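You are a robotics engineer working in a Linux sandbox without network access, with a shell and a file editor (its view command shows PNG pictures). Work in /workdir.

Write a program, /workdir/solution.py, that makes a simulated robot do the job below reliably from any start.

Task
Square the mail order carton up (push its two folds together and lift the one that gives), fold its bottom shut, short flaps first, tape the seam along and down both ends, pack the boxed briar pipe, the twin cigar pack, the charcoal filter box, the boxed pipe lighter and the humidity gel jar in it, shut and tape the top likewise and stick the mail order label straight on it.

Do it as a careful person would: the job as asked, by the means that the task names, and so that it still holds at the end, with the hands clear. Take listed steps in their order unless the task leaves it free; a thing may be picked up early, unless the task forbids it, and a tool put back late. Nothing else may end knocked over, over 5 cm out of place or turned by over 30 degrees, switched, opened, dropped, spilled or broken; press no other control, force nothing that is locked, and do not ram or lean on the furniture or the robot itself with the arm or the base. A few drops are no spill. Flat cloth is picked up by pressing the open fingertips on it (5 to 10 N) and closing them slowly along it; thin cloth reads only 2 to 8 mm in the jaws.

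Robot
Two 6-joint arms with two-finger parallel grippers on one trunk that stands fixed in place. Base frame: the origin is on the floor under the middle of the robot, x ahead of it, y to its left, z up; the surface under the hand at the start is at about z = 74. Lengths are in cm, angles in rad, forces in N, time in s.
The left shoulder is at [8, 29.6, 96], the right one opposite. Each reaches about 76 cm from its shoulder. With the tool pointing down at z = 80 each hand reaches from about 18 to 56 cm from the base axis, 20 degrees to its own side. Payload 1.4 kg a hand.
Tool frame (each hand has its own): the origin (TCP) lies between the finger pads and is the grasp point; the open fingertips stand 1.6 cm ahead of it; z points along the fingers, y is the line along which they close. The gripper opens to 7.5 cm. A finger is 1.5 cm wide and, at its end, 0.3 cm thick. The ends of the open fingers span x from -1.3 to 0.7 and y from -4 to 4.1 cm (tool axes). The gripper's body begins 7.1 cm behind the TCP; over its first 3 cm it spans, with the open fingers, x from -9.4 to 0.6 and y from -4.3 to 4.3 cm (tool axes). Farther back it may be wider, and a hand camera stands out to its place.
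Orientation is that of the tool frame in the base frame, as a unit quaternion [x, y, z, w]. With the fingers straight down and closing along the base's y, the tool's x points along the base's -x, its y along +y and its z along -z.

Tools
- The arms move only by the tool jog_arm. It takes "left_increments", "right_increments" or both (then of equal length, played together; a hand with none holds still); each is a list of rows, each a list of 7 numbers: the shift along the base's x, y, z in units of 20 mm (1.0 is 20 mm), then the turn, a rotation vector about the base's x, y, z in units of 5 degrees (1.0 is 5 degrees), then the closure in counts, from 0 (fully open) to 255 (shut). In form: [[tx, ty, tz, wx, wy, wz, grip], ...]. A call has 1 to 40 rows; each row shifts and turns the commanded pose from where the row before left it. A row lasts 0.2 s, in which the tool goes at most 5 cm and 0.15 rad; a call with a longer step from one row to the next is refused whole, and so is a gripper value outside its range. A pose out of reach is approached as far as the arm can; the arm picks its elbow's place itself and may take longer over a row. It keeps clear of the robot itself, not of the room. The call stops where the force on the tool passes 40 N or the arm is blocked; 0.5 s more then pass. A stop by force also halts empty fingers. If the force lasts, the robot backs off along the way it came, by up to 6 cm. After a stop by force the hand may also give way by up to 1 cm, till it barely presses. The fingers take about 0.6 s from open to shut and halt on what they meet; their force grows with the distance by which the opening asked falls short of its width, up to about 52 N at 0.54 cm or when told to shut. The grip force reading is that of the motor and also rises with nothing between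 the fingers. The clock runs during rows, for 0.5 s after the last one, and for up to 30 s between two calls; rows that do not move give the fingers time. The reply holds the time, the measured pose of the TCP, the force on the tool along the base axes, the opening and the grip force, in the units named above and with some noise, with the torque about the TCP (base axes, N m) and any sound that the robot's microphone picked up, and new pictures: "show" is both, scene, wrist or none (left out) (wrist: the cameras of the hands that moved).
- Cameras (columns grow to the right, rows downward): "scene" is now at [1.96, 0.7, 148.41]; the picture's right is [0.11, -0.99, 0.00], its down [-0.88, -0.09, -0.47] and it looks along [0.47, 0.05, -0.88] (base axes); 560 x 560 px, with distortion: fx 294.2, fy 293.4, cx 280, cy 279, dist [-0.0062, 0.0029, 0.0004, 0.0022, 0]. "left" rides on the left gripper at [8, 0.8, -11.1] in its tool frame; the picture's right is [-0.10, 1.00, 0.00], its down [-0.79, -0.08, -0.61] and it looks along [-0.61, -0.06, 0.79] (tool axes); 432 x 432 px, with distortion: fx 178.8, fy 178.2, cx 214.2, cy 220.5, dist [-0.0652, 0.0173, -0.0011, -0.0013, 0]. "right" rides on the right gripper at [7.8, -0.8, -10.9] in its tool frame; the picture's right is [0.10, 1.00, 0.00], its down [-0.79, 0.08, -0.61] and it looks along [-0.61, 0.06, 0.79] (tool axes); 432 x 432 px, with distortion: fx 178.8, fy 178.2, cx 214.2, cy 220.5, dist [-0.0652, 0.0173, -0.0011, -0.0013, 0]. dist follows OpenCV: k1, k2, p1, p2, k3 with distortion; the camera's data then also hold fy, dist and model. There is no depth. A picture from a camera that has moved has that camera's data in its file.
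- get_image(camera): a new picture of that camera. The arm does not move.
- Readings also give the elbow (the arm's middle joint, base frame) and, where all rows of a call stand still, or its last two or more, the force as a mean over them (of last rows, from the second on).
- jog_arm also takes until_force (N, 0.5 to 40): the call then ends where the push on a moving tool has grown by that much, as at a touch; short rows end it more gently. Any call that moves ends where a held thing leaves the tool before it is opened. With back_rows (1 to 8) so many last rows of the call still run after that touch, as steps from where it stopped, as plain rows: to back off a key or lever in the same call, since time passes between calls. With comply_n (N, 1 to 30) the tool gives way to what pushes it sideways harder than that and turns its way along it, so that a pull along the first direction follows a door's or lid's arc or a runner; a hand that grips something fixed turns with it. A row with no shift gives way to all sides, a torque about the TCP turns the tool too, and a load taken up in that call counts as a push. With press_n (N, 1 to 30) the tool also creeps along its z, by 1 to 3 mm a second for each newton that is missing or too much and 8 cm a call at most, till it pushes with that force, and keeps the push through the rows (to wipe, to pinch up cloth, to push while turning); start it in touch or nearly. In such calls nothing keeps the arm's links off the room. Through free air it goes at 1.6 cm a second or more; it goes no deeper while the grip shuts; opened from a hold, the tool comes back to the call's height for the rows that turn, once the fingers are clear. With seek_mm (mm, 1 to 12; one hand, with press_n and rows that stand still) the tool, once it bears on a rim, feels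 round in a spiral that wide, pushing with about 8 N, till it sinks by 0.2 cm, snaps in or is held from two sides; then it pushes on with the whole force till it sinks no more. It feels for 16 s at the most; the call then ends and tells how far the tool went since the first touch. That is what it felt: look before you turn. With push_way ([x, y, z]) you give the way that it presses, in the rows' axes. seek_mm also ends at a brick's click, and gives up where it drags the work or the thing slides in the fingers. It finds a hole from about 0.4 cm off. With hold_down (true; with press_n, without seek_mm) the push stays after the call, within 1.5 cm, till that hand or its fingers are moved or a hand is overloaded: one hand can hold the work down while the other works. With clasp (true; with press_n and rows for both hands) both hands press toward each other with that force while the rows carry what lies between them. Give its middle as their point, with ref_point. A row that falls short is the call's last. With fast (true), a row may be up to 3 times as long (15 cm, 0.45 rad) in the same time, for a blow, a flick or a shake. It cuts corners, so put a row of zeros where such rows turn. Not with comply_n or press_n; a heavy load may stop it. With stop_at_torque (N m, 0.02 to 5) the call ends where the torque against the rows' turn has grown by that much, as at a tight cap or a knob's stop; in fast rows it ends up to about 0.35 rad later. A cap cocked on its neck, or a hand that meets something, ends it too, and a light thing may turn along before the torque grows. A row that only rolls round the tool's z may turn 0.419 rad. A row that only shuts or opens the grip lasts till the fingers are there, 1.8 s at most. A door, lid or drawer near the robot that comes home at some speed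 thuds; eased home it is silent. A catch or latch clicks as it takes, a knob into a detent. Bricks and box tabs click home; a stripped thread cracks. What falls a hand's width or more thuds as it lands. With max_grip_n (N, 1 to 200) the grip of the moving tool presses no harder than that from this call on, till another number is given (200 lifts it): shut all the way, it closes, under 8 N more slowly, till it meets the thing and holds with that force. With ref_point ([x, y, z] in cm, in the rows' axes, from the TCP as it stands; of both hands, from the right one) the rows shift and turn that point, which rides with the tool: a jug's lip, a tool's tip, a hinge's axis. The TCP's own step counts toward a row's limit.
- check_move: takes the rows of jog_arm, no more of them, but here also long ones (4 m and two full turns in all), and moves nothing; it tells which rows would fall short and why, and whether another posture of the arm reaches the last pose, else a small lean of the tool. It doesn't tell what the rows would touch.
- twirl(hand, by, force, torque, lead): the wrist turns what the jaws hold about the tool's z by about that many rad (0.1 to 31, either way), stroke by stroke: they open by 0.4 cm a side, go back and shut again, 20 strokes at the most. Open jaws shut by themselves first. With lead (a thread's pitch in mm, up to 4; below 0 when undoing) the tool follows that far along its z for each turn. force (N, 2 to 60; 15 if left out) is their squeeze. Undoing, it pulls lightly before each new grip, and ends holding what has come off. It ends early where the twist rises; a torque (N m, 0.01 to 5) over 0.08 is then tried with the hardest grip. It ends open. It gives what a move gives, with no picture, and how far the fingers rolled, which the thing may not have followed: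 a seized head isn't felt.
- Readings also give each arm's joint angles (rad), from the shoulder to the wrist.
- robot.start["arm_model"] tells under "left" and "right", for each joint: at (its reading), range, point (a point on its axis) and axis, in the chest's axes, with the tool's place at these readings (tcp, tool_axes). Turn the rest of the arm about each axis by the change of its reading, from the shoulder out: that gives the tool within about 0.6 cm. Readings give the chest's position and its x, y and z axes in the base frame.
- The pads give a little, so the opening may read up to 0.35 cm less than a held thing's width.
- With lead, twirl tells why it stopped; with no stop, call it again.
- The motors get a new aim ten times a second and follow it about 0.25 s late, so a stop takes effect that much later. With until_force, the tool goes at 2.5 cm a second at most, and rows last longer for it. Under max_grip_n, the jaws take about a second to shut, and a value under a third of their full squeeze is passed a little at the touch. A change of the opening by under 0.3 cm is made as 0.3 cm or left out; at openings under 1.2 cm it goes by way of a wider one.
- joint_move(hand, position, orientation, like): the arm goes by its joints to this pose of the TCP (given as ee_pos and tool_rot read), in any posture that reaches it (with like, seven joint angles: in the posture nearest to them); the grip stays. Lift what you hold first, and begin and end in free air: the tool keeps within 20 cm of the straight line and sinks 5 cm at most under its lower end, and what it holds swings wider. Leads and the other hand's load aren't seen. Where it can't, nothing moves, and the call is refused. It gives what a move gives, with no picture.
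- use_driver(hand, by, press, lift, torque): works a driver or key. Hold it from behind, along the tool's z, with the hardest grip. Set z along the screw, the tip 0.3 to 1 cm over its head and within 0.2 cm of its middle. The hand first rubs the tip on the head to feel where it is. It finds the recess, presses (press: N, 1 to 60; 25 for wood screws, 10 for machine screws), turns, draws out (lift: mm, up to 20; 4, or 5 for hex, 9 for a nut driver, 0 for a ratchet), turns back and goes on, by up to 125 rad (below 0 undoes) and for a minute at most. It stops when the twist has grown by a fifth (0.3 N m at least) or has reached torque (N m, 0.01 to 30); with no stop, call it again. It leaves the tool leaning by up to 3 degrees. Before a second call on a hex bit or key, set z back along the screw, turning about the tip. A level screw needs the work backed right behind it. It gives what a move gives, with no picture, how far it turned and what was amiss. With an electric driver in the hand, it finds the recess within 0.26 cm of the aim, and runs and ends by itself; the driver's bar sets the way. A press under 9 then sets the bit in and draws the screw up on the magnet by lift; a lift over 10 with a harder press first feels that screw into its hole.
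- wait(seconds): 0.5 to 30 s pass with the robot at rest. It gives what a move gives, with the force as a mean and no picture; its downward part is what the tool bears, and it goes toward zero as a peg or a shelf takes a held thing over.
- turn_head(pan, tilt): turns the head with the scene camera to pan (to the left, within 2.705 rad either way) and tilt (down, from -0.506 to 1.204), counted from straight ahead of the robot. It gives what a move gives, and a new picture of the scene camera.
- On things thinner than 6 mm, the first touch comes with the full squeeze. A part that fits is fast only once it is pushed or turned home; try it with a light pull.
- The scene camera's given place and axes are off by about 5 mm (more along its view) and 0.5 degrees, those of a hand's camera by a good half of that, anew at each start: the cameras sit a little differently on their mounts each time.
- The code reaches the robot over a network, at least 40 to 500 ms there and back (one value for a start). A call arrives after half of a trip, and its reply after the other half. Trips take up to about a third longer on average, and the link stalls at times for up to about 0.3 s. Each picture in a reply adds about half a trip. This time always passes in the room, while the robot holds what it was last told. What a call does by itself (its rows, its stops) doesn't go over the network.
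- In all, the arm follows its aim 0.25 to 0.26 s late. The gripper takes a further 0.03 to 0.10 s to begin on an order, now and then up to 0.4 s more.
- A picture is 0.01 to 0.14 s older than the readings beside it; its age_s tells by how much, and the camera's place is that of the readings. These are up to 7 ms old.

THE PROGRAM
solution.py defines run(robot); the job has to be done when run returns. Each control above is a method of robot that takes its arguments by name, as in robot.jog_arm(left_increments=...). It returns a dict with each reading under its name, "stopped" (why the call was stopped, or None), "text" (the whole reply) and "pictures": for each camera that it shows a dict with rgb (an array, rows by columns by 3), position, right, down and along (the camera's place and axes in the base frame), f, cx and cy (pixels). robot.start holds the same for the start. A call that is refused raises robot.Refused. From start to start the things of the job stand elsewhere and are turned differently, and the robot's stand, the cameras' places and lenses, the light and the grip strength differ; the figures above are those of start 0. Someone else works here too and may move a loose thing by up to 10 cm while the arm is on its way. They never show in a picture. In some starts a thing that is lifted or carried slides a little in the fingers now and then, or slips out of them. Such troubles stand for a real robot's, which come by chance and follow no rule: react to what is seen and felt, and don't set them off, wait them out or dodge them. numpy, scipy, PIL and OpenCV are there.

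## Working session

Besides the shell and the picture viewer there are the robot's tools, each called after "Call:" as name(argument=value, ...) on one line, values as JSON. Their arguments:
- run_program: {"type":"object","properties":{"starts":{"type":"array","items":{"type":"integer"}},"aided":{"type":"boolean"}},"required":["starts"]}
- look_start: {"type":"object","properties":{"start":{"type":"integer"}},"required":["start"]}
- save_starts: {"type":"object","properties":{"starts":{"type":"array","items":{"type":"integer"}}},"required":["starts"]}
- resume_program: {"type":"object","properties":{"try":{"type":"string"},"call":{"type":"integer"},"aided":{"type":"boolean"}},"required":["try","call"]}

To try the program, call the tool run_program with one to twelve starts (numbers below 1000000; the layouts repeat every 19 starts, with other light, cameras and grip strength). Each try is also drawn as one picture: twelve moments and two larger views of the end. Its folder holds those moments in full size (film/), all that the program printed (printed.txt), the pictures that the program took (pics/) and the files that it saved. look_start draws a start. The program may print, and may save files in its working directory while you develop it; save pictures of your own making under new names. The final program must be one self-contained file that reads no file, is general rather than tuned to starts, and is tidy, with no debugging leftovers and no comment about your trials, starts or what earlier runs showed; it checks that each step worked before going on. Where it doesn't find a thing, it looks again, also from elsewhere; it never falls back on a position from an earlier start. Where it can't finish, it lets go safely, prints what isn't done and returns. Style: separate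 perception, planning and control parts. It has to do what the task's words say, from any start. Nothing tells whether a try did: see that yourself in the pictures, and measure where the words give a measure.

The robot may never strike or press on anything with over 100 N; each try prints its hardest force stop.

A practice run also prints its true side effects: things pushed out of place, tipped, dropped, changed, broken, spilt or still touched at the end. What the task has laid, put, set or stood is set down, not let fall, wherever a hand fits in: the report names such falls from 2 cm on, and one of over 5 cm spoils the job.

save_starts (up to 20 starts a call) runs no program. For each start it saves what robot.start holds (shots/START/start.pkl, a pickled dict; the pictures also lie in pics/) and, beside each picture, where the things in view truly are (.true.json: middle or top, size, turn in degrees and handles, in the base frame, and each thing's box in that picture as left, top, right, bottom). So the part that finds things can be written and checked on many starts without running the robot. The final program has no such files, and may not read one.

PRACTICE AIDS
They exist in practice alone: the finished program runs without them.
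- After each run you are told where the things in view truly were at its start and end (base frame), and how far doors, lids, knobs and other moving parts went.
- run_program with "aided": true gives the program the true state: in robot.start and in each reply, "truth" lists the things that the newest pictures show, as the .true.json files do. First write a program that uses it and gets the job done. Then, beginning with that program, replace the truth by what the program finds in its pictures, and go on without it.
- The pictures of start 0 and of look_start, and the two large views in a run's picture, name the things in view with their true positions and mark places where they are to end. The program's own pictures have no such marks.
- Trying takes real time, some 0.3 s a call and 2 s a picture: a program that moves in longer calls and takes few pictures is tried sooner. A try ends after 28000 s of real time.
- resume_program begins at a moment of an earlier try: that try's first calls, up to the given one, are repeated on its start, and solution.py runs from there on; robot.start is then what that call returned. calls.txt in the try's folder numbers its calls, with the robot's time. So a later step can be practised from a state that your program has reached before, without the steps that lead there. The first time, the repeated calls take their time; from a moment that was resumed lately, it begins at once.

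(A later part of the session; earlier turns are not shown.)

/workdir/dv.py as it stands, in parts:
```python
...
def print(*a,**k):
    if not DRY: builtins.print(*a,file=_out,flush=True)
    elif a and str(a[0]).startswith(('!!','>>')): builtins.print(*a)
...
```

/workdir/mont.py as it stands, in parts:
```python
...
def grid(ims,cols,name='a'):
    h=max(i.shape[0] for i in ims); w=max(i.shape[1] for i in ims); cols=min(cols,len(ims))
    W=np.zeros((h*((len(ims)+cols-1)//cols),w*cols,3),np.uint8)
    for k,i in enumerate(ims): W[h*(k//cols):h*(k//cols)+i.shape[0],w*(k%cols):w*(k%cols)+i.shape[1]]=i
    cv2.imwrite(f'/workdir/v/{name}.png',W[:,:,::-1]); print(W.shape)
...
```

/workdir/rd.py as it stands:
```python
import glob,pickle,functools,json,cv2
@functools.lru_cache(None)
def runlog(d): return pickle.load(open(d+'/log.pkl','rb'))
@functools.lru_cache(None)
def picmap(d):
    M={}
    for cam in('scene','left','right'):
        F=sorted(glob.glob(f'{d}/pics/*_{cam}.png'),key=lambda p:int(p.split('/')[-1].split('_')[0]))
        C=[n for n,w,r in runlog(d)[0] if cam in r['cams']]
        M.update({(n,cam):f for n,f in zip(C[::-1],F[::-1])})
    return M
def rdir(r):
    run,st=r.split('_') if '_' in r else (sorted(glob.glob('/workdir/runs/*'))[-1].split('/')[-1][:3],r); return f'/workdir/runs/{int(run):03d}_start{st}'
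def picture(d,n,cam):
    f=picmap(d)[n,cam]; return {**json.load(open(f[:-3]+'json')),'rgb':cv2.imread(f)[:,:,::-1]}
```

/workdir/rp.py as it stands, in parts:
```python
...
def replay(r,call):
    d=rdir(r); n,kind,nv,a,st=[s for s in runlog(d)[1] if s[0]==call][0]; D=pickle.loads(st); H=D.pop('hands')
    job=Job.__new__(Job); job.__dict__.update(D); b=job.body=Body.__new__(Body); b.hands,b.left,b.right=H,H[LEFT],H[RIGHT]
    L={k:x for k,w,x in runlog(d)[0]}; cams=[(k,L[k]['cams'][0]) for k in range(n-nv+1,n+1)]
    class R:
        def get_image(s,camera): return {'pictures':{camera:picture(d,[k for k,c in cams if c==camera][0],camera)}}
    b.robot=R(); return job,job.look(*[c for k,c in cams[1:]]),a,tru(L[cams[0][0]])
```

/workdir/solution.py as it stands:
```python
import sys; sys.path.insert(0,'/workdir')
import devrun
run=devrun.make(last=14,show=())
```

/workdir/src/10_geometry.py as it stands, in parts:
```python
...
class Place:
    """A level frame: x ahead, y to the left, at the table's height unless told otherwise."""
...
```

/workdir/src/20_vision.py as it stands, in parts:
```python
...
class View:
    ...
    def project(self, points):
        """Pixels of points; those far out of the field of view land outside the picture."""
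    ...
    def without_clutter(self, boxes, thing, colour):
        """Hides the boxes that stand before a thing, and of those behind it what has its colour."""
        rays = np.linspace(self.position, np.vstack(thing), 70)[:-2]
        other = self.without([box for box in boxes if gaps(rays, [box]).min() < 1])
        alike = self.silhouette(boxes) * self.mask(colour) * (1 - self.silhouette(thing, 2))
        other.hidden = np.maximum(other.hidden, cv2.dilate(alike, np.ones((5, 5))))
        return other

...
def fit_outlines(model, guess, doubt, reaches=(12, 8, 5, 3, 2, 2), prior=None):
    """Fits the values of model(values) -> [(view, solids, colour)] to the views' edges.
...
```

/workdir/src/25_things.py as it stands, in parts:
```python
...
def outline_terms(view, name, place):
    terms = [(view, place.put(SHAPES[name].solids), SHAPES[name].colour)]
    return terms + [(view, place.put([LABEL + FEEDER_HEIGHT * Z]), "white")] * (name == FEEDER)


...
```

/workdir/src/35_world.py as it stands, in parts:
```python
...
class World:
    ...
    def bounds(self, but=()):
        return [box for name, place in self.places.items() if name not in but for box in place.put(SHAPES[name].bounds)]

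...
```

```bash
cd /workdir; cat mk.sh lg.sh end.sh from.sh; cat dev.py 2>/dev/null | head -120; ls
```

```text
#!/bin/bash
printf "import sys; sys.path.insert(0,'/workdir')\nimport devrun\nrun=devrun.make($1)\n" > /workdir/solution.py
#!/bin/bash
# lg.sh START FROM TO [run]
r=${4:-$(ls /workdir/runs | sort -V | tail -1 | cut -d_ -f1)}
echo "## $1"; awk -v a=$2 -v b=$3 '$1+0>=a && $1+0<=b' /workdir/runs/${r}_start$1/out.txt | sed 's/; the commanded.*//; s/the arm would meet/meet/; s/ and [0-9.]* rad//; s/err .* > /e/; s/  */ /g' | cut -c1-140
#!/bin/bash
r=${1:-$(ls /workdir/runs | sort -V | tail -1 | cut -d_ -f1)}
for d in $(ls -d /workdir/runs/${r}_start* | sort -V); do echo "## $(basename $d) $(grep ===== $d/out.txt | tail -1) | $(grep square_up $d/out.txt | grep -oE ' W[0-9]+' | tail -2 | tr -d '\n')"; grep -E 'END|PRINT' $d/out.txt | cut -c1-130; done
#!/bin/bash
# from.sh START STAGE [run]: log from a stage on
r=${3:-$(ls /workdir/runs | sort -V | tail -1 | cut -d_ -f1)}
for d in $(ls -d /workdir/runs/${r}_start$1 | sort -V); do echo "## $(basename $d) $(grep layout $d/out.txt | cut -d' ' -f3-)"; awk "/===== $2 /{f=1} f" $d/out.txt | cut -c1-150; done
import numpy as np, pickle, cv2, os
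from kin import *
np.set_printoptions(precision=2,suppress=True,linewidth=160)
def rotvec(R): return Rot.from_matrix(R).as_rotvec()
class Bot:
    def __init__(s,robot,resume=None):
        if resume:
            import glob
            L=pickle.load(open(glob.glob(f'/workdir/runs/{resume[0]:03d}_*')[0]+'/log.pkl','rb'))[:resume[1]+1]
            for d in L[:-1]: d.pop('pictures',None)
            s.r=robot; s.log=L; s.last=s.rep=L[-1]; s.cmd={h:list(c) for h,c in L[-1]['cmd'].items()}
            s.grip=dict(L[-1].get('grip') or {h:(0 if s.last[h+'_grip_width']>7.3 else 255) for h in SIDE}); s.first=L[0]; return
        s.first=robot.start
        s.r=robot; s.last=robot.start; s.n=0; s.log=[]
        s.cmd={h:[s.pos(h),s.rot(h)] for h in SIDE}
        s.grip={h:(0 if s.last[h+'_grip_width']>7.3 else 255) for h in SIDE}
        s.note(s.last,'start')
    def pos(s,h): return np.array(s.last[h+'_ee_pos'],float)
    def rot(s,h): return Rot.from_quat(s.last[h+'_tool_rot']).as_matrix()
    def force(s,h): return np.array(s.last[h+'_force'],float)
    def note(s,rep,tag):
        if 'left_ee_pos' in rep: s.last=rep
        d={k:v for k,v in s.last.items() if k not in("pictures","truth")}; d.update(rep); d["tag"]=tag; d['grip']=dict(s.grip); d['cmd']={h:[c[0].copy(),c[1].copy()] for h,c in s.cmd.items()}
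        s.log.append(d); s.rep=rep
        return rep
    def save(s): pickle.dump(s.log,open('log.pkl','wb'))
    def show(s,h,tag=''):
        p,R=s.cmd[h]
        print(f"#{len(s.log)-1} {tag:8s} t={s.last['clock']:.1f} {h[0]} pos",s.pos(h),'err',s.pos(h)-p,'rerr',np.degrees(rotvec(s.rot(h)@R.T)),'F',s.force(h),'w',s.last[h+'_grip_width'],s.last[h+'_grip_force'],(s.last['stopped'] or '')[:60])
    def path(s,paths,tag='',grips=None,**kw):
        """paths: hand -> list of (p,R[,grip]) one per row"""
        lead=max(len(s.line(h,v[0][0],v[0][1],4.0,0.14)) for h,v in paths.items())
        if lead>1: paths={h:s.line(h,v[0][0],v[0][1],n=lead)[:-1]+list(v) for h,v in paths.items()}
        n=max(len(v) for v in paths.values()); rep=None
        for h,v in paths.items():
            m=[margin(h,w[0],w[1]) for w in v]; k=int(np.argmin(m))
            if m[k]<0.05: print('!! margin',tag,h,k,len(v),round(m[k],2),v[k][0],ik(h,v[k][0],v[k][1]))
        for k in range(0,n,40):
            a={}
            for h,v in paths.items():
                v=list(v)+[v[-1]]*(n-len(v)); p,R=s.cmd[h]; rows=[]
                for w in v[k:k+40]:
                    if len(w)>2 and w[2] is not None: s.grip[h]=w[2]
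                    rows.append([*((w[0]-p)/2),*(np.degrees(rotvec(w[1]@R.T))/5),s.grip[h]]); p,R=np.array(w[0],float),w[1]
                s.cmd[h]=[p,R]; a[h+'_increments']=[[float(x) for x in r] for r in rows]
            kk=dict(kw)
            if k+40<n: kk.pop('show',None)
            rep=s.note(s.r.jog_arm(**a,**kk),tag)
            far=[l for l in rep['text'].split('\n') if 'out of reach' in l]
            if far and not rep['stopped']: rep['stopped']=far[0]
            if rep['stopped']:
                print('STOP',tag,rep['stopped'][:150])
                for h in SIDE: s.cmd[h]=[s.pos(h),s.rot(h)]
                s.log[-1]['cmd']={h:list(c) for h,c in s.cmd.items()}
                break
        return rep
    def line(s,h,p=None,R=None,step=3.0,rstep=0.11,start=None,n=None):
        p0,R0=start or s.cmd[h]; p=p0 if p is None else np.array(p,float); R=R0 if R is None else R
        w=rotvec(R@R0.T)
        n=n or max(1,int(np.ceil(max(np.linalg.norm(p-p0)/step,np.linalg.norm(w)/rstep))))
        return [(p0+(p-p0)*k/n,rv(w*k/n)@R0) for k in range(1,n+1)]
    def via(s,h,ws,step=3.0,rstep=0.11):
        out=[]; cur=s.cmd[h]
        for w in ws:
            out+=s.line(h,w[0],w[1],step,rstep,start=cur); cur=out[-1][:2]
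        return out
    def go(s,h,p=None,R=None,step=3.0,rstep=0.11,tag='',**kw):
        path=s.line(h,p,R,step,rstep); m=margin(h,*path[-1])
        rep=s.path({h:path},tag,**kw); s.show(h,tag); return rep
    def both(s,L,Rr,step=3.0,rstep=0.11,tag='',**kw):
        n=max(len(s.line('left',*L,step,rstep)),len(s.line('right',*Rr,step,rstep)))
        for h,t in (('left',L),('right',Rr)):
            e=s.line(h,*t,n=n)[-1]
            if margin(h,*e)<0: print('!! unreachable',tag,h,e[0],ik(h,*e))
        rep=s.path({'left':s.line('left',*L,n=n),'right':s.line('right',*Rr,n=n)},tag,**kw)
        s.show('left',tag); s.show('right',tag); return rep
    def jaw(s,h,g,rows=3,tag='jaw',**kw):
        p,R=s.cmd[h]; rep=s.path({h:[(p,R,g)]*rows},tag,**kw); s.show(h,tag); return rep
    def pic(s,cam,tag=''):
        return s.note(s.r.get_image(camera=cam),tag)
    def truth(s,*keys):
        out={}
        for t in s.rep.get('truth',[]):
            out[t['name']]=t
            if any(k in t['name'] for k in keys):
                print('   T',t['name'].replace('mail order ',''),{k:v for k,v in t.items() if k not in('name','box','moves','shut_open')})
        return out
    def angles(s):
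        print('   A',' '.join(f"{''.join(w[0] for w in t['name'].split()[3:])}={t['now']:.0f}" for t in sorted(s.rep.get('truth',[]),key=lambda t:t['name'].split()[::-1]) if 'now' in t and (abs(t['now'])>1.5) and 'back wall' not in t['name']), [(t['centre'],t['yaw'],t['tilt']) for t in s.rep.get('truth',[]) if t['name']=='mail order carton'])
CAM={'left':(np.array([8,.8,-11.1]),np.array([[-.1,1,0],[-.79,-.08,-.61],[-.61,-.06,.79]]).T),'right':(np.array([7.8,-.8,-10.9]),np.array([[.1,1,0],[-.79,.08,-.61],[-.61,.06,.79]]).T)}
def aim(h,target,R,dist,up=25):
    """TCP place so that the camera sees target 'up' degrees above the picture's middle"""
    c,M=CAM[h]; d=R@unit(M@np.array([0,-np.tan(np.radians(up)),1]))
    return np.array(target)-d*dist-R@c

Z=np.array([0,0,1.])
def tcp(tip,R): return tip-1.6*R[:,2]

import builtins
_out=open('out.txt','w') if '/runs/' in os.getcwd() else None
def print(*a,**k):
    builtins.print(*a,file=_out,flush=True)

def main(f,resume=None):
    def run(robot):
        b=Bot(robot,resume)
        try: f(b)
        except Exception:
            import traceback; builtins.print(traceback.format_exc()[-700:])
        b.save()
    return run
ROLLER=np.array([14.15,-5.1,0])
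def gun_pose(c,t,phi):
    a=np.radians(phi); X=-(np.cos(a)*t+np.sin(a)*Z); Y=-np.sin(a)*t+np.cos(a)*Z
    G=np.c_[X,Y,np.cross(X,Y)]; return c-G@ROLLER,G
__pycache__
body.pkl
calq.pkl
cam.py
dev.py
devrun.py
dry.py
dv.py
e.py
ed.py
end.sh
fitgun.py
fitk.py
from.sh
hand.py
idf.py
idf2.py
idf3.py
kin.py
kv.py
lay.py
lg.sh
lib.py
m.py
mk.sh
mont.py
o.sh
ov.py
pics
pr.sh
probe.pkl
rd.py
rp.py
runs
s10.py
s11.py
s12.py
s13.py
s14.py
s2.py
s3.py
s4.py
s5.py
s6.py
s7.py
s8.py
s9.py
scenes.pkl
search1.py
shots
solution.py
src
start0
t1.py
t2.py
t3.py
t4.py
t5.py
t6.py
t7.py
t8.py
t9.py
tcal.py
tcost.py
tdraw.py
tdry.py
tfind.py
tgap.py
tlay.py
tp.py
tplan.py
tq.py
twhy.py
v
worlds.pkl
wr.pkl
wr.py
```

```bash
cd /workdir; cat devrun.py rp.py; cat tdry.py; cat m.py
```

```text
"""dev wrapper: logs calls, checkpoints stages"""
import lib,traceback,time,os
from lib import *
SH={'left wall':'W','right wall':'W','left bottom flap':'lb','right bottom flap':'rb','front bottom flap':'nb','back bottom flap':'fb','left top flap':'lt','right top flap':'rt','back top flap':'nt','front top flap':'ft'}
TN={**NAMES,GUN:'red tape gun',FEEDER:'label'}
v=lambda a:'('+','.join('%.1f'%x for x in a)+')'
def where():
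    S=traceback.extract_stack(); a=[f for f in S if '80_job' in f.filename and f.name!='push_against_hold'][-1:]+[f for f in S if '70_sk' in f.filename][-1:]
    return '/'.join(f'{f.name[:10]}{f.lineno}' for f in a)
class Proxy:
    def __init__(s,robot,show): s.r=robot; s.start=robot.start; s.Refused=robot.Refused; s.n=0; s.out=open('out.txt','w',buffering=1); s.T=tru(robot.start); s.ang={}; s.show=show; s.log=[]; s.stage=0
    def say(s,*a): print(s.n,*a,file=s.out)
    def __getattr__(s,name):
        def call(**k):
            w=where()
            if name=='jog_arm' and s.stage in s.show and not any(x in w for x in('/go','get_r')): k['show']='scene'
            rep=getattr(s.r,name)(**k); s.n+=1; T=tru(rep); s.T=T; s.log.append((s.n,w,{**{a:b for a,b in rep.items() if a not in('pictures','text')},'cams':list(rep.get('pictures') or ())}))
            rep.pop('truth',0); return rep
        return call
    def angles(s):
        o=''
        for n,k in SH.items():
            if n in s.T and abs(s.T[n]['now']-s.ang.get(k,0))>2.5: s.ang[k]=s.T[n]['now']; o+=f' {k}{s.ang[k]:.0f}'
        return o
def carton_err(c,T):
    M=np.array([b.mean(0) for b in c.solids[::3]]); E=[M[norm(M-t['centre']).argmin()]-t['centre'] for n,t in T.items() if n.endswith('wall') or n=='carton']
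    return v(np.mean(E,0))+'%.1f'%norm(np.array(E)).max() if E else '?'
def make(last=99,show=(),resume=None,hook=None,once=()):
    def run(robot):
        P=Proxy(robot,show); states=[]; take=Body.take
        def take2(b,rep):
            was={h:(H.aim,H.wanted.copy(),H.readings,H.width) for h,H in b.hands.items()}
            try: return take(b,rep)
            finally:
                o=''
                for h,H in b.hands.items():
                    a,_,q,wd=was[h]
                    if np.abs(q-H.readings).max()>.01 or abs(wd-H.width)>.1: o+=f' {h[0].upper()}{v(H.pose().point-a.point)}'+(f'w{H.width:.2f}' if abs(wd-H.width)>.1 else '')
                w=where(); ang=P.angles(); hd=(rep.get('heard') or '').replace('rip, ','r')+''.join(re.findall(r'out of reach.*?\((.*?)\)',rep['text']))
                if '/go' not in w and 'get_r' not in w or ang or hd or rep['stopped']: P.say(w+o+ang,hd,rep['stopped'] or '')
        Body.take=take2
        def state(): return pickle.dumps({**{k:x for k,x in job.__dict__.items() if k not in('body','layout')},'hands':job.body.hands})
        fc=World.follow_carton
        def fc2(w,views,*a,**k):
            states.append((P.n,'carton',len(views),a,state())); e=carton_err(w.carton,P.T); r=fc(w,views,*a,**k); c=w.carton
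            P.say('  SEE',int(r),v(c.place),'s%.0f'%c.shear+'L'*c.lying,np.int32(c.upper),'err',e,'>',carton_err(c,P.T)); return r
        World.follow_carton=fc2
        def err(w,n):
            if TN.get(n) not in P.T or n not in w.places: return 0,''
            t=P.T[TN[n]]; p=w.places[n]; e=[p.x-t['centre'][0],p.y-t['centre'][1],0 if n==JAR else wrap(p.yaw-t['yaw'],90)]; return max(abs(e[0]),abs(e[1]),abs(e[2])/7),n[:3]+v(e)
        cf=World.confirm
        def cf2(w,views,n):
            states.append((P.n,'confirm',len(views),(n,),state())); r=cf(w,views,n); P.say('  CONFIRM',n,int(r),v(w.places[n]),err(w,n)[1]); return r
        World.confirm=cf2
        sv=World.survey
        def sv2(w,sc,names):
            states.append((P.n,'survey',1,(list(names),),state())); r=sv(w,sc,names); bad=[e for m,e in(err(w,n) for n in names) if m>.5]
            if r or bad and w.errors['scene'].any(): P.say('  SURVEY missing',r,*bad)
            return r
        World.survey=sv2
        ch=Worker.choose
        def ch2(j,g,p,*a):
            c=j.rate(g,p,*a); P.say('  plan',where().split('/')[0],g.hand[0],'%.1f'%c.min(),*g.styles[c.argmin()].values()); return ch(j,g,p,*a)
        Worker.choose=ch2
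        lib.print=lambda *a:P.say('PRINT',*a)
        first=0
        if resume:
            first=resume[1]; n,d,hands=pickle.load(open(glob.glob(f'/workdir/runs/{resume[0]}/ck{first}_*.pkl')[0],'rb')); P.n=n
            job=Job.__new__(Job); job.__dict__.update(d); b=job.body=Body.__new__(Body); b.robot,b.hands,b.left,b.right,b.heard=P,hands,hands[LEFT],hands[RIGHT],''
        else: job=Job(P)
        try:
            if hook: hook(job,P)
            for k,(name,step) in list(enumerate(job.steps().items()))[first:last+2]:
                pickle.dump((P.n,{a:b for a,b in job.__dict__.items() if a!='body'},job.body.hands),open(f'ck{k}_{P.n}.pkl','wb'))
                if k>last: break
                P.stage=k; P.say('=====',k,name); [job.attempt(f) if k not in once else f() for f in step]
                if k==1: L=job.layout; P.say('layout',*(v(p) for p in(L.opening,L.setting[BOTTOM],L.folding[BOTTOM],L.taping[BOTTOM],L.lying,L.setting[TOP],L.folding[TOP],L.taping[TOP])))
            P.say('END ok')
        except Trouble as e: P.say('END TROUBLE',e); P.get_image(camera='scene'); P.say(P.angles())
        except Exception: P.say('END ERROR',traceback.format_exc()[-900:])
        pickle.dump((P.log,states),open('log.pkl','wb'))
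    return run
"""replay of perception states"""
import lib,sys
from lib import *
from rd import *
def states(r): return runlog(rdir(r))[1]
def replay(r,call):
    d=rdir(r); n,kind,nv,a,st=[s for s in runlog(d)[1] if s[0]==call][0]; D=pickle.loads(st); H=D.pop('hands')
    job=Job.__new__(Job); job.__dict__.update(D); b=job.body=Body.__new__(Body); b.hands,b.left,b.right=H,H[LEFT],H[RIGHT]
    L={k:x for k,w,x in runlog(d)[0]}; cams=[(k,L[k]['cams'][0]) for k in range(n-nv+1,n+1)]
    class R:
        def get_image(s,camera): return {'pictures':{camera:picture(d,[k for k,c in cams if c==camera][0],camera)}}
    b.robot=R(); return job,job.look(*[c for k,c in cams[1:]]),a,tru(L[cams[0][0]])
"""offline dry run: perfect robot, no perception"""
import lib,sys,time,traceback
from tplan import *
from multiprocessing import Pool
lib.expect=lambda c,t:None
lib.HOPELESS=1e9; lib.fit_label=lambda *a:None
class FB(Body):
    def __init__(s):
        r={}
        for h in SIDE:
            q=HOME[h]; p,R,_,_=Arm(h).chain(q); r.update({h+'_joint angles':np.insert(q,2,0),h+'_grip_width':7.5,h+'_ee_pos':p,h+'_tool_rot':Rotation.from_matrix(R).as_quat()})
        super().__init__(type('R',(),{'start':r})); s.n=0; s.o=[]
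    def play(s,steps,**k):
        s.n+=len(steps); miss=0; gap=99; og=99; obs=s.job.world.obstacles(but=(FLAT,GUN,*GOODS))
        for st in steps:
            for h,(q,a) in st.items():
                H=s.hands[h]; H.wanted=H.readings=q; H.aim=a; H.width=a.opening; miss=max(miss,norm(H.miss))
            a,b=s.left.balls(),s.right.balls(); g=ball_gaps(a[0],b)-a[1]; who=g.argmin() if g.min()<gap else who; gap=min(gap,g.min()); og=min(og,*((gaps(c,obs)-r).min() for c,r in(a,b)))
        w=where()
        if miss>.3: s.o.append(f'{w}:miss{miss:.1f}')
        if gap<.3: s.o.append(f'{w}:arms{gap:.1f}#{who}')
        if og<.3 and 'stick' not in w: s.o.append(f'{w}:obs{og:.1f}')
def where():
    f=[f for f in traceback.extract_stack() if '80_job' in f.filename][-1]; return f'{f.name[:9]}{f.lineno}'
class DJ(Job):
    def __init__(s,k): s.body=FB(); s.body.job=s; s.world=world(k); s.world.confirm=lambda *a:True; s.layout=s.gun_rest=None; s.used=set(); s.carried,s.pinched,s.guesses={},{},[]
    def look(s,*a): return [None]
    def find(s,*a): pass
    def sight(s,*a): pass
    def finger_span(s): return 0
    def get_ready(s): pass
    def see_carton(s,*a,**k): return True
    def draw_nearer(s,n):
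        g,fr=s.layout.plan_rake(n); Job.draw_nearer(s,n); s.world.places[n]=Place(*fr.at(-5)[:2],s.world.places[n].yaw); s.body.o.append('rake')
    def tape(s,end): s.end=end; Job.tape(s,end)
    def hold_shut(s):
        s.note(place=s.world.carton.place.sub(yaw=-2)); p=Job.hold_shut(s); s.note(place=s.layout.taping[s.end]); return p
    def shift(s,n,g,p): s.body.o.append(n[0]+g.hand[0].upper()); Job.shift(s,n,g,p)
    def choose(s,g,p,t=CARTON):
        c=s.rate(g,p,t)
        if c.min()>LIM: s.body.o.append(f'{where()}{g.hand[0]}={c.min():.1f}')
        return c.argmin()
    def go(s,n,goal,opening=None):
        try: Job.go(s,n,goal,opening)
        except Trouble: s.body.o.append(f'{where()}:NOROUTE{n[0]}'); s.body.swing({n:[goal]},opening)
LIM=float(sys.argv[2]) if len(sys.argv)>2 else 1.2
def one(k):
    j=DJ(k); t=time.time()
    quick=len(sys.argv)>3
    for i,F in enumerate(j.steps().values()):
        if quick and i==1: j.lay_out(); [j.world.places.pop(n) for n in GOODS]
        elif not(quick and 6<=i<=10): [f() for f in F]
    print(k,f'{time.time()-t:.0f}s',*('(%.0f,%.0f,%.0f)'%tuple(p) for L in[j.layout] for p in(L.opening,L.setting[BOTTOM],L.folding[BOTTOM],L.taping[BOTTOM],L.lying,L.setting[TOP],L.folding[TOP],L.taping[TOP])),' '.join(j.body.o),flush=True)
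if __name__=='__main__':
    with Pool(2) as P: P.map(one,eval(sys.argv[1]),1)
#!/usr/bin/env python3
"""m.py crop scale cols  RUN_START:call[l|r],call.. ...   (crop 'x0,y0,x1,y1' or -)"""
import sys,glob,cv2,numpy as np
from mont import grid,label
from rd import *
crop=sys.argv[1]; sc=float(sys.argv[2]); ims=[]
last=sorted(glob.glob('/workdir/runs/*'))[-1].split('/')[-1][:3]
for a in sys.argv[4:]:
    r,cs=a.split(':'); run,st=r.split('_') if '_' in r else (last,r); d=f'/workdir/runs/{int(run):03d}_start{st}'
    for c in cs.split(','):
        cam={'l':'left','r':'right'}.get(c[-1],'scene'); c=c.rstrip('lr')
        for n in (range(int(c.split('-')[0]),int(c.split('-')[1])+1) if '-' in c else [int(c)]):
            if (n,cam) not in picmap(d): continue
            im=cv2.imread(picmap(d)[n,cam])
            if crop!='-':
                x0,y0,x1,y1=map(int,crop.split(',')); im=im[y0:y1,x0:x1] if cam=='scene' else cv2.resize(im,(y1-y0,)*2,interpolation=cv2.INTER_AREA) if sc<1.5 else cv2.resize(im,(int((y1-y0)*sc),)*2,interpolation=cv2.INTER_AREA)
            if cam=='scene' or crop=='-' or sc<1.5: im=cv2.resize(im,None,fx=sc,fy=sc,interpolation=cv2.INTER_CUBIC if sc>1 else cv2.INTER_AREA)
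            ims.append(label(im[:,:,::-1],f'{st}:{n}{cam[0]}'))
grid(ims,int(sys.argv[3]))
```

```bash
cd /workdir; ./lg.sh 8 20 52 067; ./lg.sh 16 285 312 067; grep -E "=====|layout|stage" runs/067_start16/out.txt | head -8
```

```text
## 8
22 CONFIRM gel jar 1 (41.9,19.0,-6.7) gel(-0.2,-0.1,0.0)
23 stage63/pick136 L(-0.0,0.1,0.1) 
24 stage63/pick137 
25 stage63/pick138 L(-0.1,0.1,-0.3)w4.83 
26 stage63/pick144 L(-0.1,0.1,-0.4) 
28 stage63/put153 L(0.1,-0.0,0.1) 
29 stage63/put154 L(-0.1,0.1,-0.2) 
30 stage63/put155 L(-0.1,0.1,-0.2) 
31 stage63/put158 
32 stage63/put159 L(-0.1,0.1,-0.3)w6.93 
33 stage63/put160 L(0.0,0.1,-0.2) 
35 plan stage63 l 7.2 20 0 10 180
38 CONFIRM pipe box 0 (67.5,20.5,69.7) pip(-0.0,-0.1,-0.3)
40 plan stage63 l 7.2 20 0 10 180
43 CONFIRM pipe box 0 (67.4,20.5,69.7) pip(-0.1,-0.1,-0.3)
45 plan stage63 l 7.1 20 0 10 180
48 CONFIRM pipe box 0 (67.5,20.5,69.5) pip(-0.0,-0.1,-0.5)
50 PRINT Trouble: the pipe box is not where it was seen.
51 attempt32/<lambda>200 R(0.1,0.2,0.1) 
52 plan stage63 l 7.1 20 0 10 180
## 16
285 SEE 1 (37.7,3.3,-5.5) s91 [-3 0 -1 -1] e(0.1,-0.0,-0.0)0.1
286 pack298/put153 L(-0.2,0.0,-0.1) 
287 pack298/put154 
288 pack298/put155 L(-0.3,0.3,-0.0) 
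289 pack298/put158 
290 pack298/put159 L(-0.2,0.3,0.0)w5.86 
291 pack298/put160 L(-0.0,0.2,-0.5) 
294 SEE 1 (37.7,3.3,-5.6) s92 [-2 0 -1 0] e(0.1,-0.0,-0.0)0.2
294 ===== 9 pack the filter box
294 plan stage63 l 0.5 -42 0 10 0
297 CONFIRM filter box 0 (61.5,-6.5,-61.8) fil(-0.9,0.1,6.2)
299 plan stage63 l 0.9 -42 0 10 0
302 CONFIRM filter box 0 (62.4,-6.6,-69.2) fil(-0.0,-0.0,-1.2)
304 plan stage63 l 0.9 -42 0 10 0
307 CONFIRM filter box 0 (62.4,-6.6,-69.2) fil(-0.0,-0.0,-1.2)
309 PRINT Trouble: the filter box is not where it was seen.
310 attempt32/<lambda>200 L(-0.1,0.1,-0.0) R(0.1,-0.3,-0.2) 
311 SEE 1 (37.7,3.2,-5.6) s92 [-2 0 -1 -1] e(0.1,-0.1,-0.0)0.2
312 plan stage63 l 0.7 -42 0 18 0
0 ===== 0 look round
19 ===== 1 make room
19   plan stage63 l 0.0 0 0 0 0
23 stage63/pick136 L(0.1,-0.2,-0.1)  
24 stage63/pick137 L(-0.1,0.1,-0.1)  
25 stage63/pick138 L(-0.1,0.2,-0.1)w4.87  
26 stage63/pick144 L(-0.1,0.1,-0.1)  
28 stage63/put153 L(0.1,0.2,0.0)  
```

```bash
cd /workdir; python3 m.py - 1 2 067_8:37,38l 067_16:301,302l; sed -n 1,240p src/20_vision.py
```

```text
(1120, 1120, 3)
# ======================================================================================
# Perception: pictures and outline fitting
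# ======================================================================================

# Ranges of hue, saturation and brightness, with the table's white as 1.
COLOURS = {
    "card": ((18, 48), (0.27, 1), (0.06, 9)),
    "tape": ((22, 44), (0.62, 1), (0.15, 9)),
    "red": ((-20, 14), (0.42, 1), (0.15, 9)),
    "gun": ((-20, 44), (0.5, 1), (0.15, 9)),
    "yellow": ((45, 66), (0.5, 1), (0.45, 9)),
    "green": ((68, 160), (0.25, 1), (0.06, 9)),
    "blue": ((205, 240), (0.15, 1), (0.12, 9)),
    "cream": ((-20, 62), (0.06, 0.6), (0.3, 9)),
    "dark": ((-60, 300), (0, 0.55), (0, 0.58)),
    "white": ((-60, 300), (0, 0.2), (0.58, 9)),
}


class View:
    """A picture, balanced to the white of the room, with the camera that took it."""

    def __init__(self, picture):
        self.position = np.array(picture["position"], float)
        self.axes = frame(np.array(picture["along"], float), np.array(picture["right"], float))
        self.focal = np.array([picture["f"], picture.get("fy", picture["f"])], float)
        self.centre = np.array([picture["cx"], picture["cy"]], float)
        self.distortion = np.array(picture.get("dist", np.zeros(5)), float)
        rgb = np.asarray(picture["rgb"], np.float32)
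        self.rgb = (rgb / self.white_of(rgb)).astype(np.float32)
        self.light = self.rgb ** 2.2
        self.hsv = cv2.cvtColor(cv2.GaussianBlur(self.rgb, (0, 0), 0.6), cv2.COLOR_RGB2HSV)
        self.hidden = np.zeros(rgb.shape[:2], np.float32)
        self.masks = {}

    @staticmethod
    def white_of(rgb):
        pixels = rgb[::3, ::3].reshape(-1, 3) + 1
        level = pixels.mean(1)
        tint = np.log(pixels / level[:, None])
        bright = (level > np.percentile(level, 60)) & (pixels.max(1) < 255)
        cast = ZERO
        for radius in (0.25, 0.1, 0.05):
            near = bright & (norm(tint - cast) < radius)
            cast = np.median(tint[near], 0) if near.any() else cast
        return np.exp(cast + (0.012, 0, -0.012)) * np.percentile(level, 92)

    def seen_from(self, position, axes):
        other = copy.copy(self)
        other.position, other.axes = position, axes
        return other

    def mask(self, colour):
        if colour not in self.masks:
            hue = (self.hsv[..., 0] + 60) % 360 - 60
            inside = np.ones(hue.shape, bool)
            for values, (low, high) in zip((hue, self.hsv[..., 1], self.hsv[..., 2]), COLOURS[colour]):
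                inside &= (values >= low) & (values <= high)
            self.masks[colour] = inside.astype(np.float32)
        return self.masks[colour]

    def project(self, points):
        """Pixels of points; those far out of the field of view land outside the picture."""
        local = (points - self.position) @ self.axes
        depth = np.maximum(local[..., 2], 0.5 * norm(local[..., :2]) + 1e-6)
        x, y = local[..., 0] / depth, local[..., 1] / depth
        k1, k2, p1, p2, k3 = self.distortion
        r = x * x + y * y
        gain = 1 + r * (k1 + r * (k2 + r * k3))
        bent = np.stack([x * gain + 2 * p1 * x * y + p2 * (r + 2 * x * x),
                         y * gain + 2 * p2 * x * y + p1 * (r + 2 * y * y)], -1)
        return bent * self.focal + self.centre

    def on_level(self, pixels, z):
        """Where the rays through pixels meet the height z."""
        flat = (np.asarray(pixels, float).reshape(-1, 1, 2) - self.centre) / self.focal
        flat = cv2.undistortPoints(flat, np.eye(3), self.distortion).reshape(-1, 2)
        rays = np.c_[flat, np.ones(len(flat))] @ self.axes.T
        return self.position + rays * (z - self.position[2]) / np.minimum(rays[:, 2:], -1e-3)

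    @staticmethod
    def sample(image, pixels, outside=0.0):
        grid = np.asarray(pixels, np.float32)
        values = cv2.remap(image, grid.reshape(len(grid), -1, 2), None, cv2.INTER_LINEAR,
                           borderMode=cv2.BORDER_CONSTANT, borderValue=outside)
        return values.reshape(grid.shape[:-1] + image.shape[2:])

    def silhouette(self, solids, border=0):
        image = np.zeros_like(self.hidden)
        for solid in solids:
            cv2.fillConvexPoly(image, cv2.convexHull(np.int32(8 * self.project(solid))), 1, shift=3)
        return cv2.dilate(image, np.ones((2 * border + 1,) * 2))

    def without(self, solids, border=0):
        """The view with all that lies behind the solids marked as hidden."""
        other = copy.copy(self)
        other.hidden = np.maximum(self.hidden, self.silhouette(solids, border))
        return other

    def without_clutter(self, boxes, thing, colour):
        """Hides the boxes that stand before a thing, and of those behind it what has its colour."""
        rays = np.linspace(self.position, np.vstack(thing), 70)[:-2]
        other = self.without([box for box in boxes if gaps(rays, [box]).min() < 1])
        alike = self.silhouette(boxes) * self.mask(colour) * (1 - self.silhouette(thing, 2))
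        other.hidden = np.maximum(other.hidden, cv2.dilate(alike, np.ones((5, 5))))
        return other

    def without_balls(self, centres, radii):
        rays = centres - self.position
        front = (rays @ self.axes[:, 2] > 1) & (norm(rays) > 1.3 * radii)
        ring = cylinder(0, 0, 1, (0,))[::2]
        return self.without([self.position + ray + radius * ring @ frame(ray, self.axes[:, 0]).T
                             for ray, radius in zip(rays[front], radii[front])], 2)

    def visible(self, pixels):
        return self.sample(self.hidden, pixels, outside=1.0) < 0.01

    def share(self, colour, points):
        """The share of the visible points that show a colour; NaN if few are visible."""
        pixels = self.project(points)
        seen = self.visible(pixels)
        return float(self.sample(self.mask(colour), pixels)[seen].mean()) if seen.mean() > 0.3 else np.nan


class Outline:
    """Points on the silhouette of convex solids, matched to the edges of a colour in a view."""

    def __init__(self, view, solids, colour, reach):
        self.first, self.second, self.part = self.trace(view, solids)
        self.count = 0
        self.normals = self.targets = np.zeros((0, 2))
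        if len(self.part):
            self.match(view, solids, colour, reach)

    @staticmethod
    def trace(view, solids):
        def flatten(points):
            rays = points - view.position
            return rays[:, :2] / np.maximum(-rays[:, 2:], 0.5)

        vertices = np.vstack(solids)
        flat = flatten(vertices)
        first, second, part, hulls, offset = [], [], [], [], 0
        for solid in solids:
            hull = offset + cv2.convexHull(flat[offset:offset + len(solid)].astype(np.float32),
                                           returnPoints=False)[:, 0]
            offset += len(solid)
            hulls.append(flat[hull])
            for i, j in zip(hull, np.roll(hull, -1)):
                length = norm(vertices[i] - vertices[j])
                count = int(np.clip(length / 0.8 + 0.5, 0, 60))
                first += [i] * count
                second += [j] * count
                part += list((np.arange(count) + 0.5) / max(count, 1))
        first, second, part = np.array(first, int), np.array(second, int), np.array(part)[:, None]
        along = flat[second] - flat[first] + 1e-9
        beside = flatten(vertices[first] * (1 - part) + vertices[second] * part)
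        free = np.ones(len(part), bool)
        for step in (0.004, 0.02):
            probes = beside + step * unit(along[:, ::-1] * (1, -1))
            for hull in hulls[:len(hulls) * (len(hulls) > 1)]:
                edges, rays = np.roll(hull, -1, 0) - hull, probes[:, None] - hull
                free &= ~(edges[:, 0] * rays[..., 1] > edges[:, 1] * rays[..., 0]).all(1)
        return first[free], second[free], part[free]

    def pixels(self, view, solids, shift=0.0):
        vertices, part = np.vstack(solids), self.part + shift
        return view.project(vertices[self.first] * (1 - part) + vertices[self.second] * part)

    def match(self, view, solids, colour, reach):
        pixels = self.pixels(view, solids)
        along = unit(self.pixels(view, solids, 1e-3) - pixels + 1e-12)
        normals = along[:, ::-1] * (-1, 1)
        steps = np.arange(-reach - 3, reach + 3.1, 0.5)
        lines = pixels[:, None] + steps[:, None] * normals[:, None]
        shades = sum(view.sample(view.light, lines + k * along[:, None]) for k in (-1, 0, 1)) / 3
        inside, seen = view.sample(view.mask(colour), lines), view.visible(lines)

        def at(values, k):
            return values[:, 6 + k:len(steps) - 6 + k]

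        def slope(k):
            return norm(at(shades, k + 1) + at(shades, k + 2) - at(shades, k - 1) - at(shades, k - 2))

        before, peak, after = slope(-1), slope(0), slope(1)
        border = np.maximum(at(inside, -3), at(inside, -5)) * (1 - at(inside, 5))
        score = np.sqrt(peak) * (border > 0.5) * (peak >= before) * (peak >= after)
        score *= at(seen, -5) * at(seen, 5) * np.exp(-0.5 * (steps[6:-6] / reach) ** 2)
        best = np.arange(len(pixels)), score.argmax(1)
        fine = 0.25 * (after - before)[best] / ((2 * peak - after - before)[best] + 1e-6)
        found = score[best] > 0.3
        self.count = int(view.visible(pixels).sum())
        self.targets = (pixels + (steps[6:-6][best[1]] + fine)[:, None] * normals)[found]
        self.normals = normals[found]
        self.first, self.second, self.part = self.first[found], self.second[found], self.part[found]

    def misses(self, view, solids):
        return ((self.pixels(view, solids) - self.targets) * self.normals).sum(1)


@dataclass
class Fit:
    values: np.ndarray
    support: float
    spread: np.ndarray


def fit_outlines(model, guess, doubt, reaches=(12, 8, 5, 3, 2, 2), prior=None):
    """Fits the values of model(values) -> [(view, solids, colour)] to the views' edges.

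    The fit's support is the share of the visible outline that lies on an edge.
    """
    values, doubt = np.array(guess, float), np.array(doubt, float)
    prior = values.copy() if prior is None else prior
    for reach in reaches:
        outlines = [Outline(*term, reach) for term in model(values)]

        def misses(trial):
            return np.concatenate([line.misses(*term[:2]) for line, term in zip(outlines, model(trial))])

        miss = misses(values)
        slopes = np.stack([(misses(values + step) - miss) / 1e-3 for step in 1e-3 * np.diag(doubt)], 1)
        change, scale = np.zeros(len(values)), max(0.25 * reach, 0.5)
        for widen in (3, 2, 1.5, 1, 1):
            weights = 1 / (1 + ((miss + slopes @ change) / (scale * widen)) ** 2) ** 2 / (2 * scale) ** 2
            normal = slopes.T @ (slopes * weights[:, None]) + np.eye(len(values))
            change = -np.linalg.solve(normal, slopes.T @ (weights * miss) + (values - prior) / doubt)
        values += change * doubt
    hits = (np.abs(misses(values)) < 1.2).sum()
    return Fit(values, hits / max(sum(line.count for line in outlines), 12),
               np.sqrt(np.diag(np.linalg.inv(normal))) * doubt)
```

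View /workdir/v/a.png

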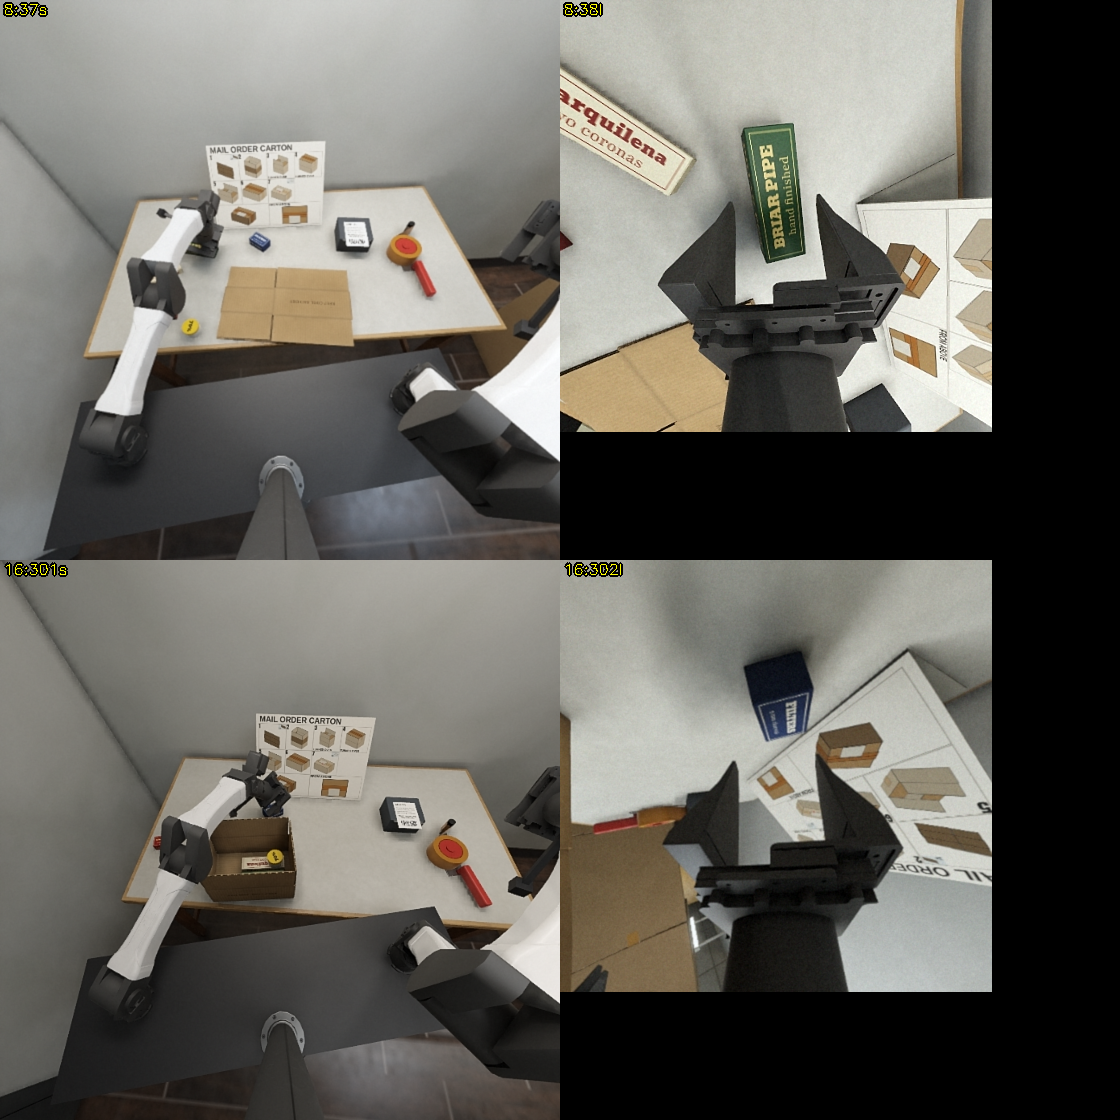

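```bash
cd /workdir; export OMP_NUM_THREADS=1; cat > t.py <<'E'
from rp import *
from mont import grid
ims=[]
for r,c in (('067_8',38),('067_16',302)):
    job,views,a,T=replay(r,c); w=job.world; n=a[0]; g=w.places[n]
    print(r,n,g,w.places.get(LEAFLET),[ (k,t['centre'],t['yaw']) for k,t in T.items() if 'leaf' in k or 'sheet' in k or 'instr' in k])
    v=views[1].without_clutter(w.bounds((n,))+w.boards,g.put(SHAPES[n].bounds),SHAPES[n].colour)
    fit=fit_outlines(lambda values: outline_terms(v,n,Place(*values,g.z)),[*g],(2,2,15),(6,4,3,2,2)); print(fit)
    im=np.clip(v.rgb*200,0,255)*(1-0.5*v.hidden[...,None]); im=np.uint8(im).copy()
    for s in g.put(SHAPES[n].solids): cv2.polylines(im,[cv2.convexHull(np.int32(v.project(s)))],True,(255,0,0))
    for s in w.places[LEAFLET].put(SHAPES[LEAFLET].solids): cv2.polylines(im,[cv2.convexHull(np.int32(v.project(s)))],True,(0,0,255))
    ims.append(im)
grid(ims,2)
E
python3 t.py
```

```text
067_8 pipe box Place(x=np.float64(67.45326096502754), y=np.float64(20.474571898102365), yaw=np.float64(69.7341663791389), z=74.0) Place(x=np.float64(83.98355904166469), y=np.float64(-9.027701239445442), yaw=np.float64(-4.6111720172210635), z=74.0) [('leaflet', [84.9, -8.3, 87.3], -95.0)]
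Fit(values=array([67.53, 20.69, 69.37]), support=np.float64(0.06896551724137931), spread=array([1.87, 0.71, 2.71]))
067_16 filter box Place(x=np.float64(62.371884310845665), y=np.float64(-6.636660719609687), yaw=np.float64(-69.1832317825834), z=74.0) Place(x=np.float64(78.11845604005205), y=np.float64(-22.661162124209785), yaw=np.float64(-12.587681353024951), z=74.0) [('leaflet', [77.8, -23.9, 87.3], -102.0)]
Fit(values=array([ 61.94,  -6.09, -68.36]), support=np.float64(0.17647058823529413), spread=array([0.11, 0.21, 2.11]))
(432, 864, 3)
```

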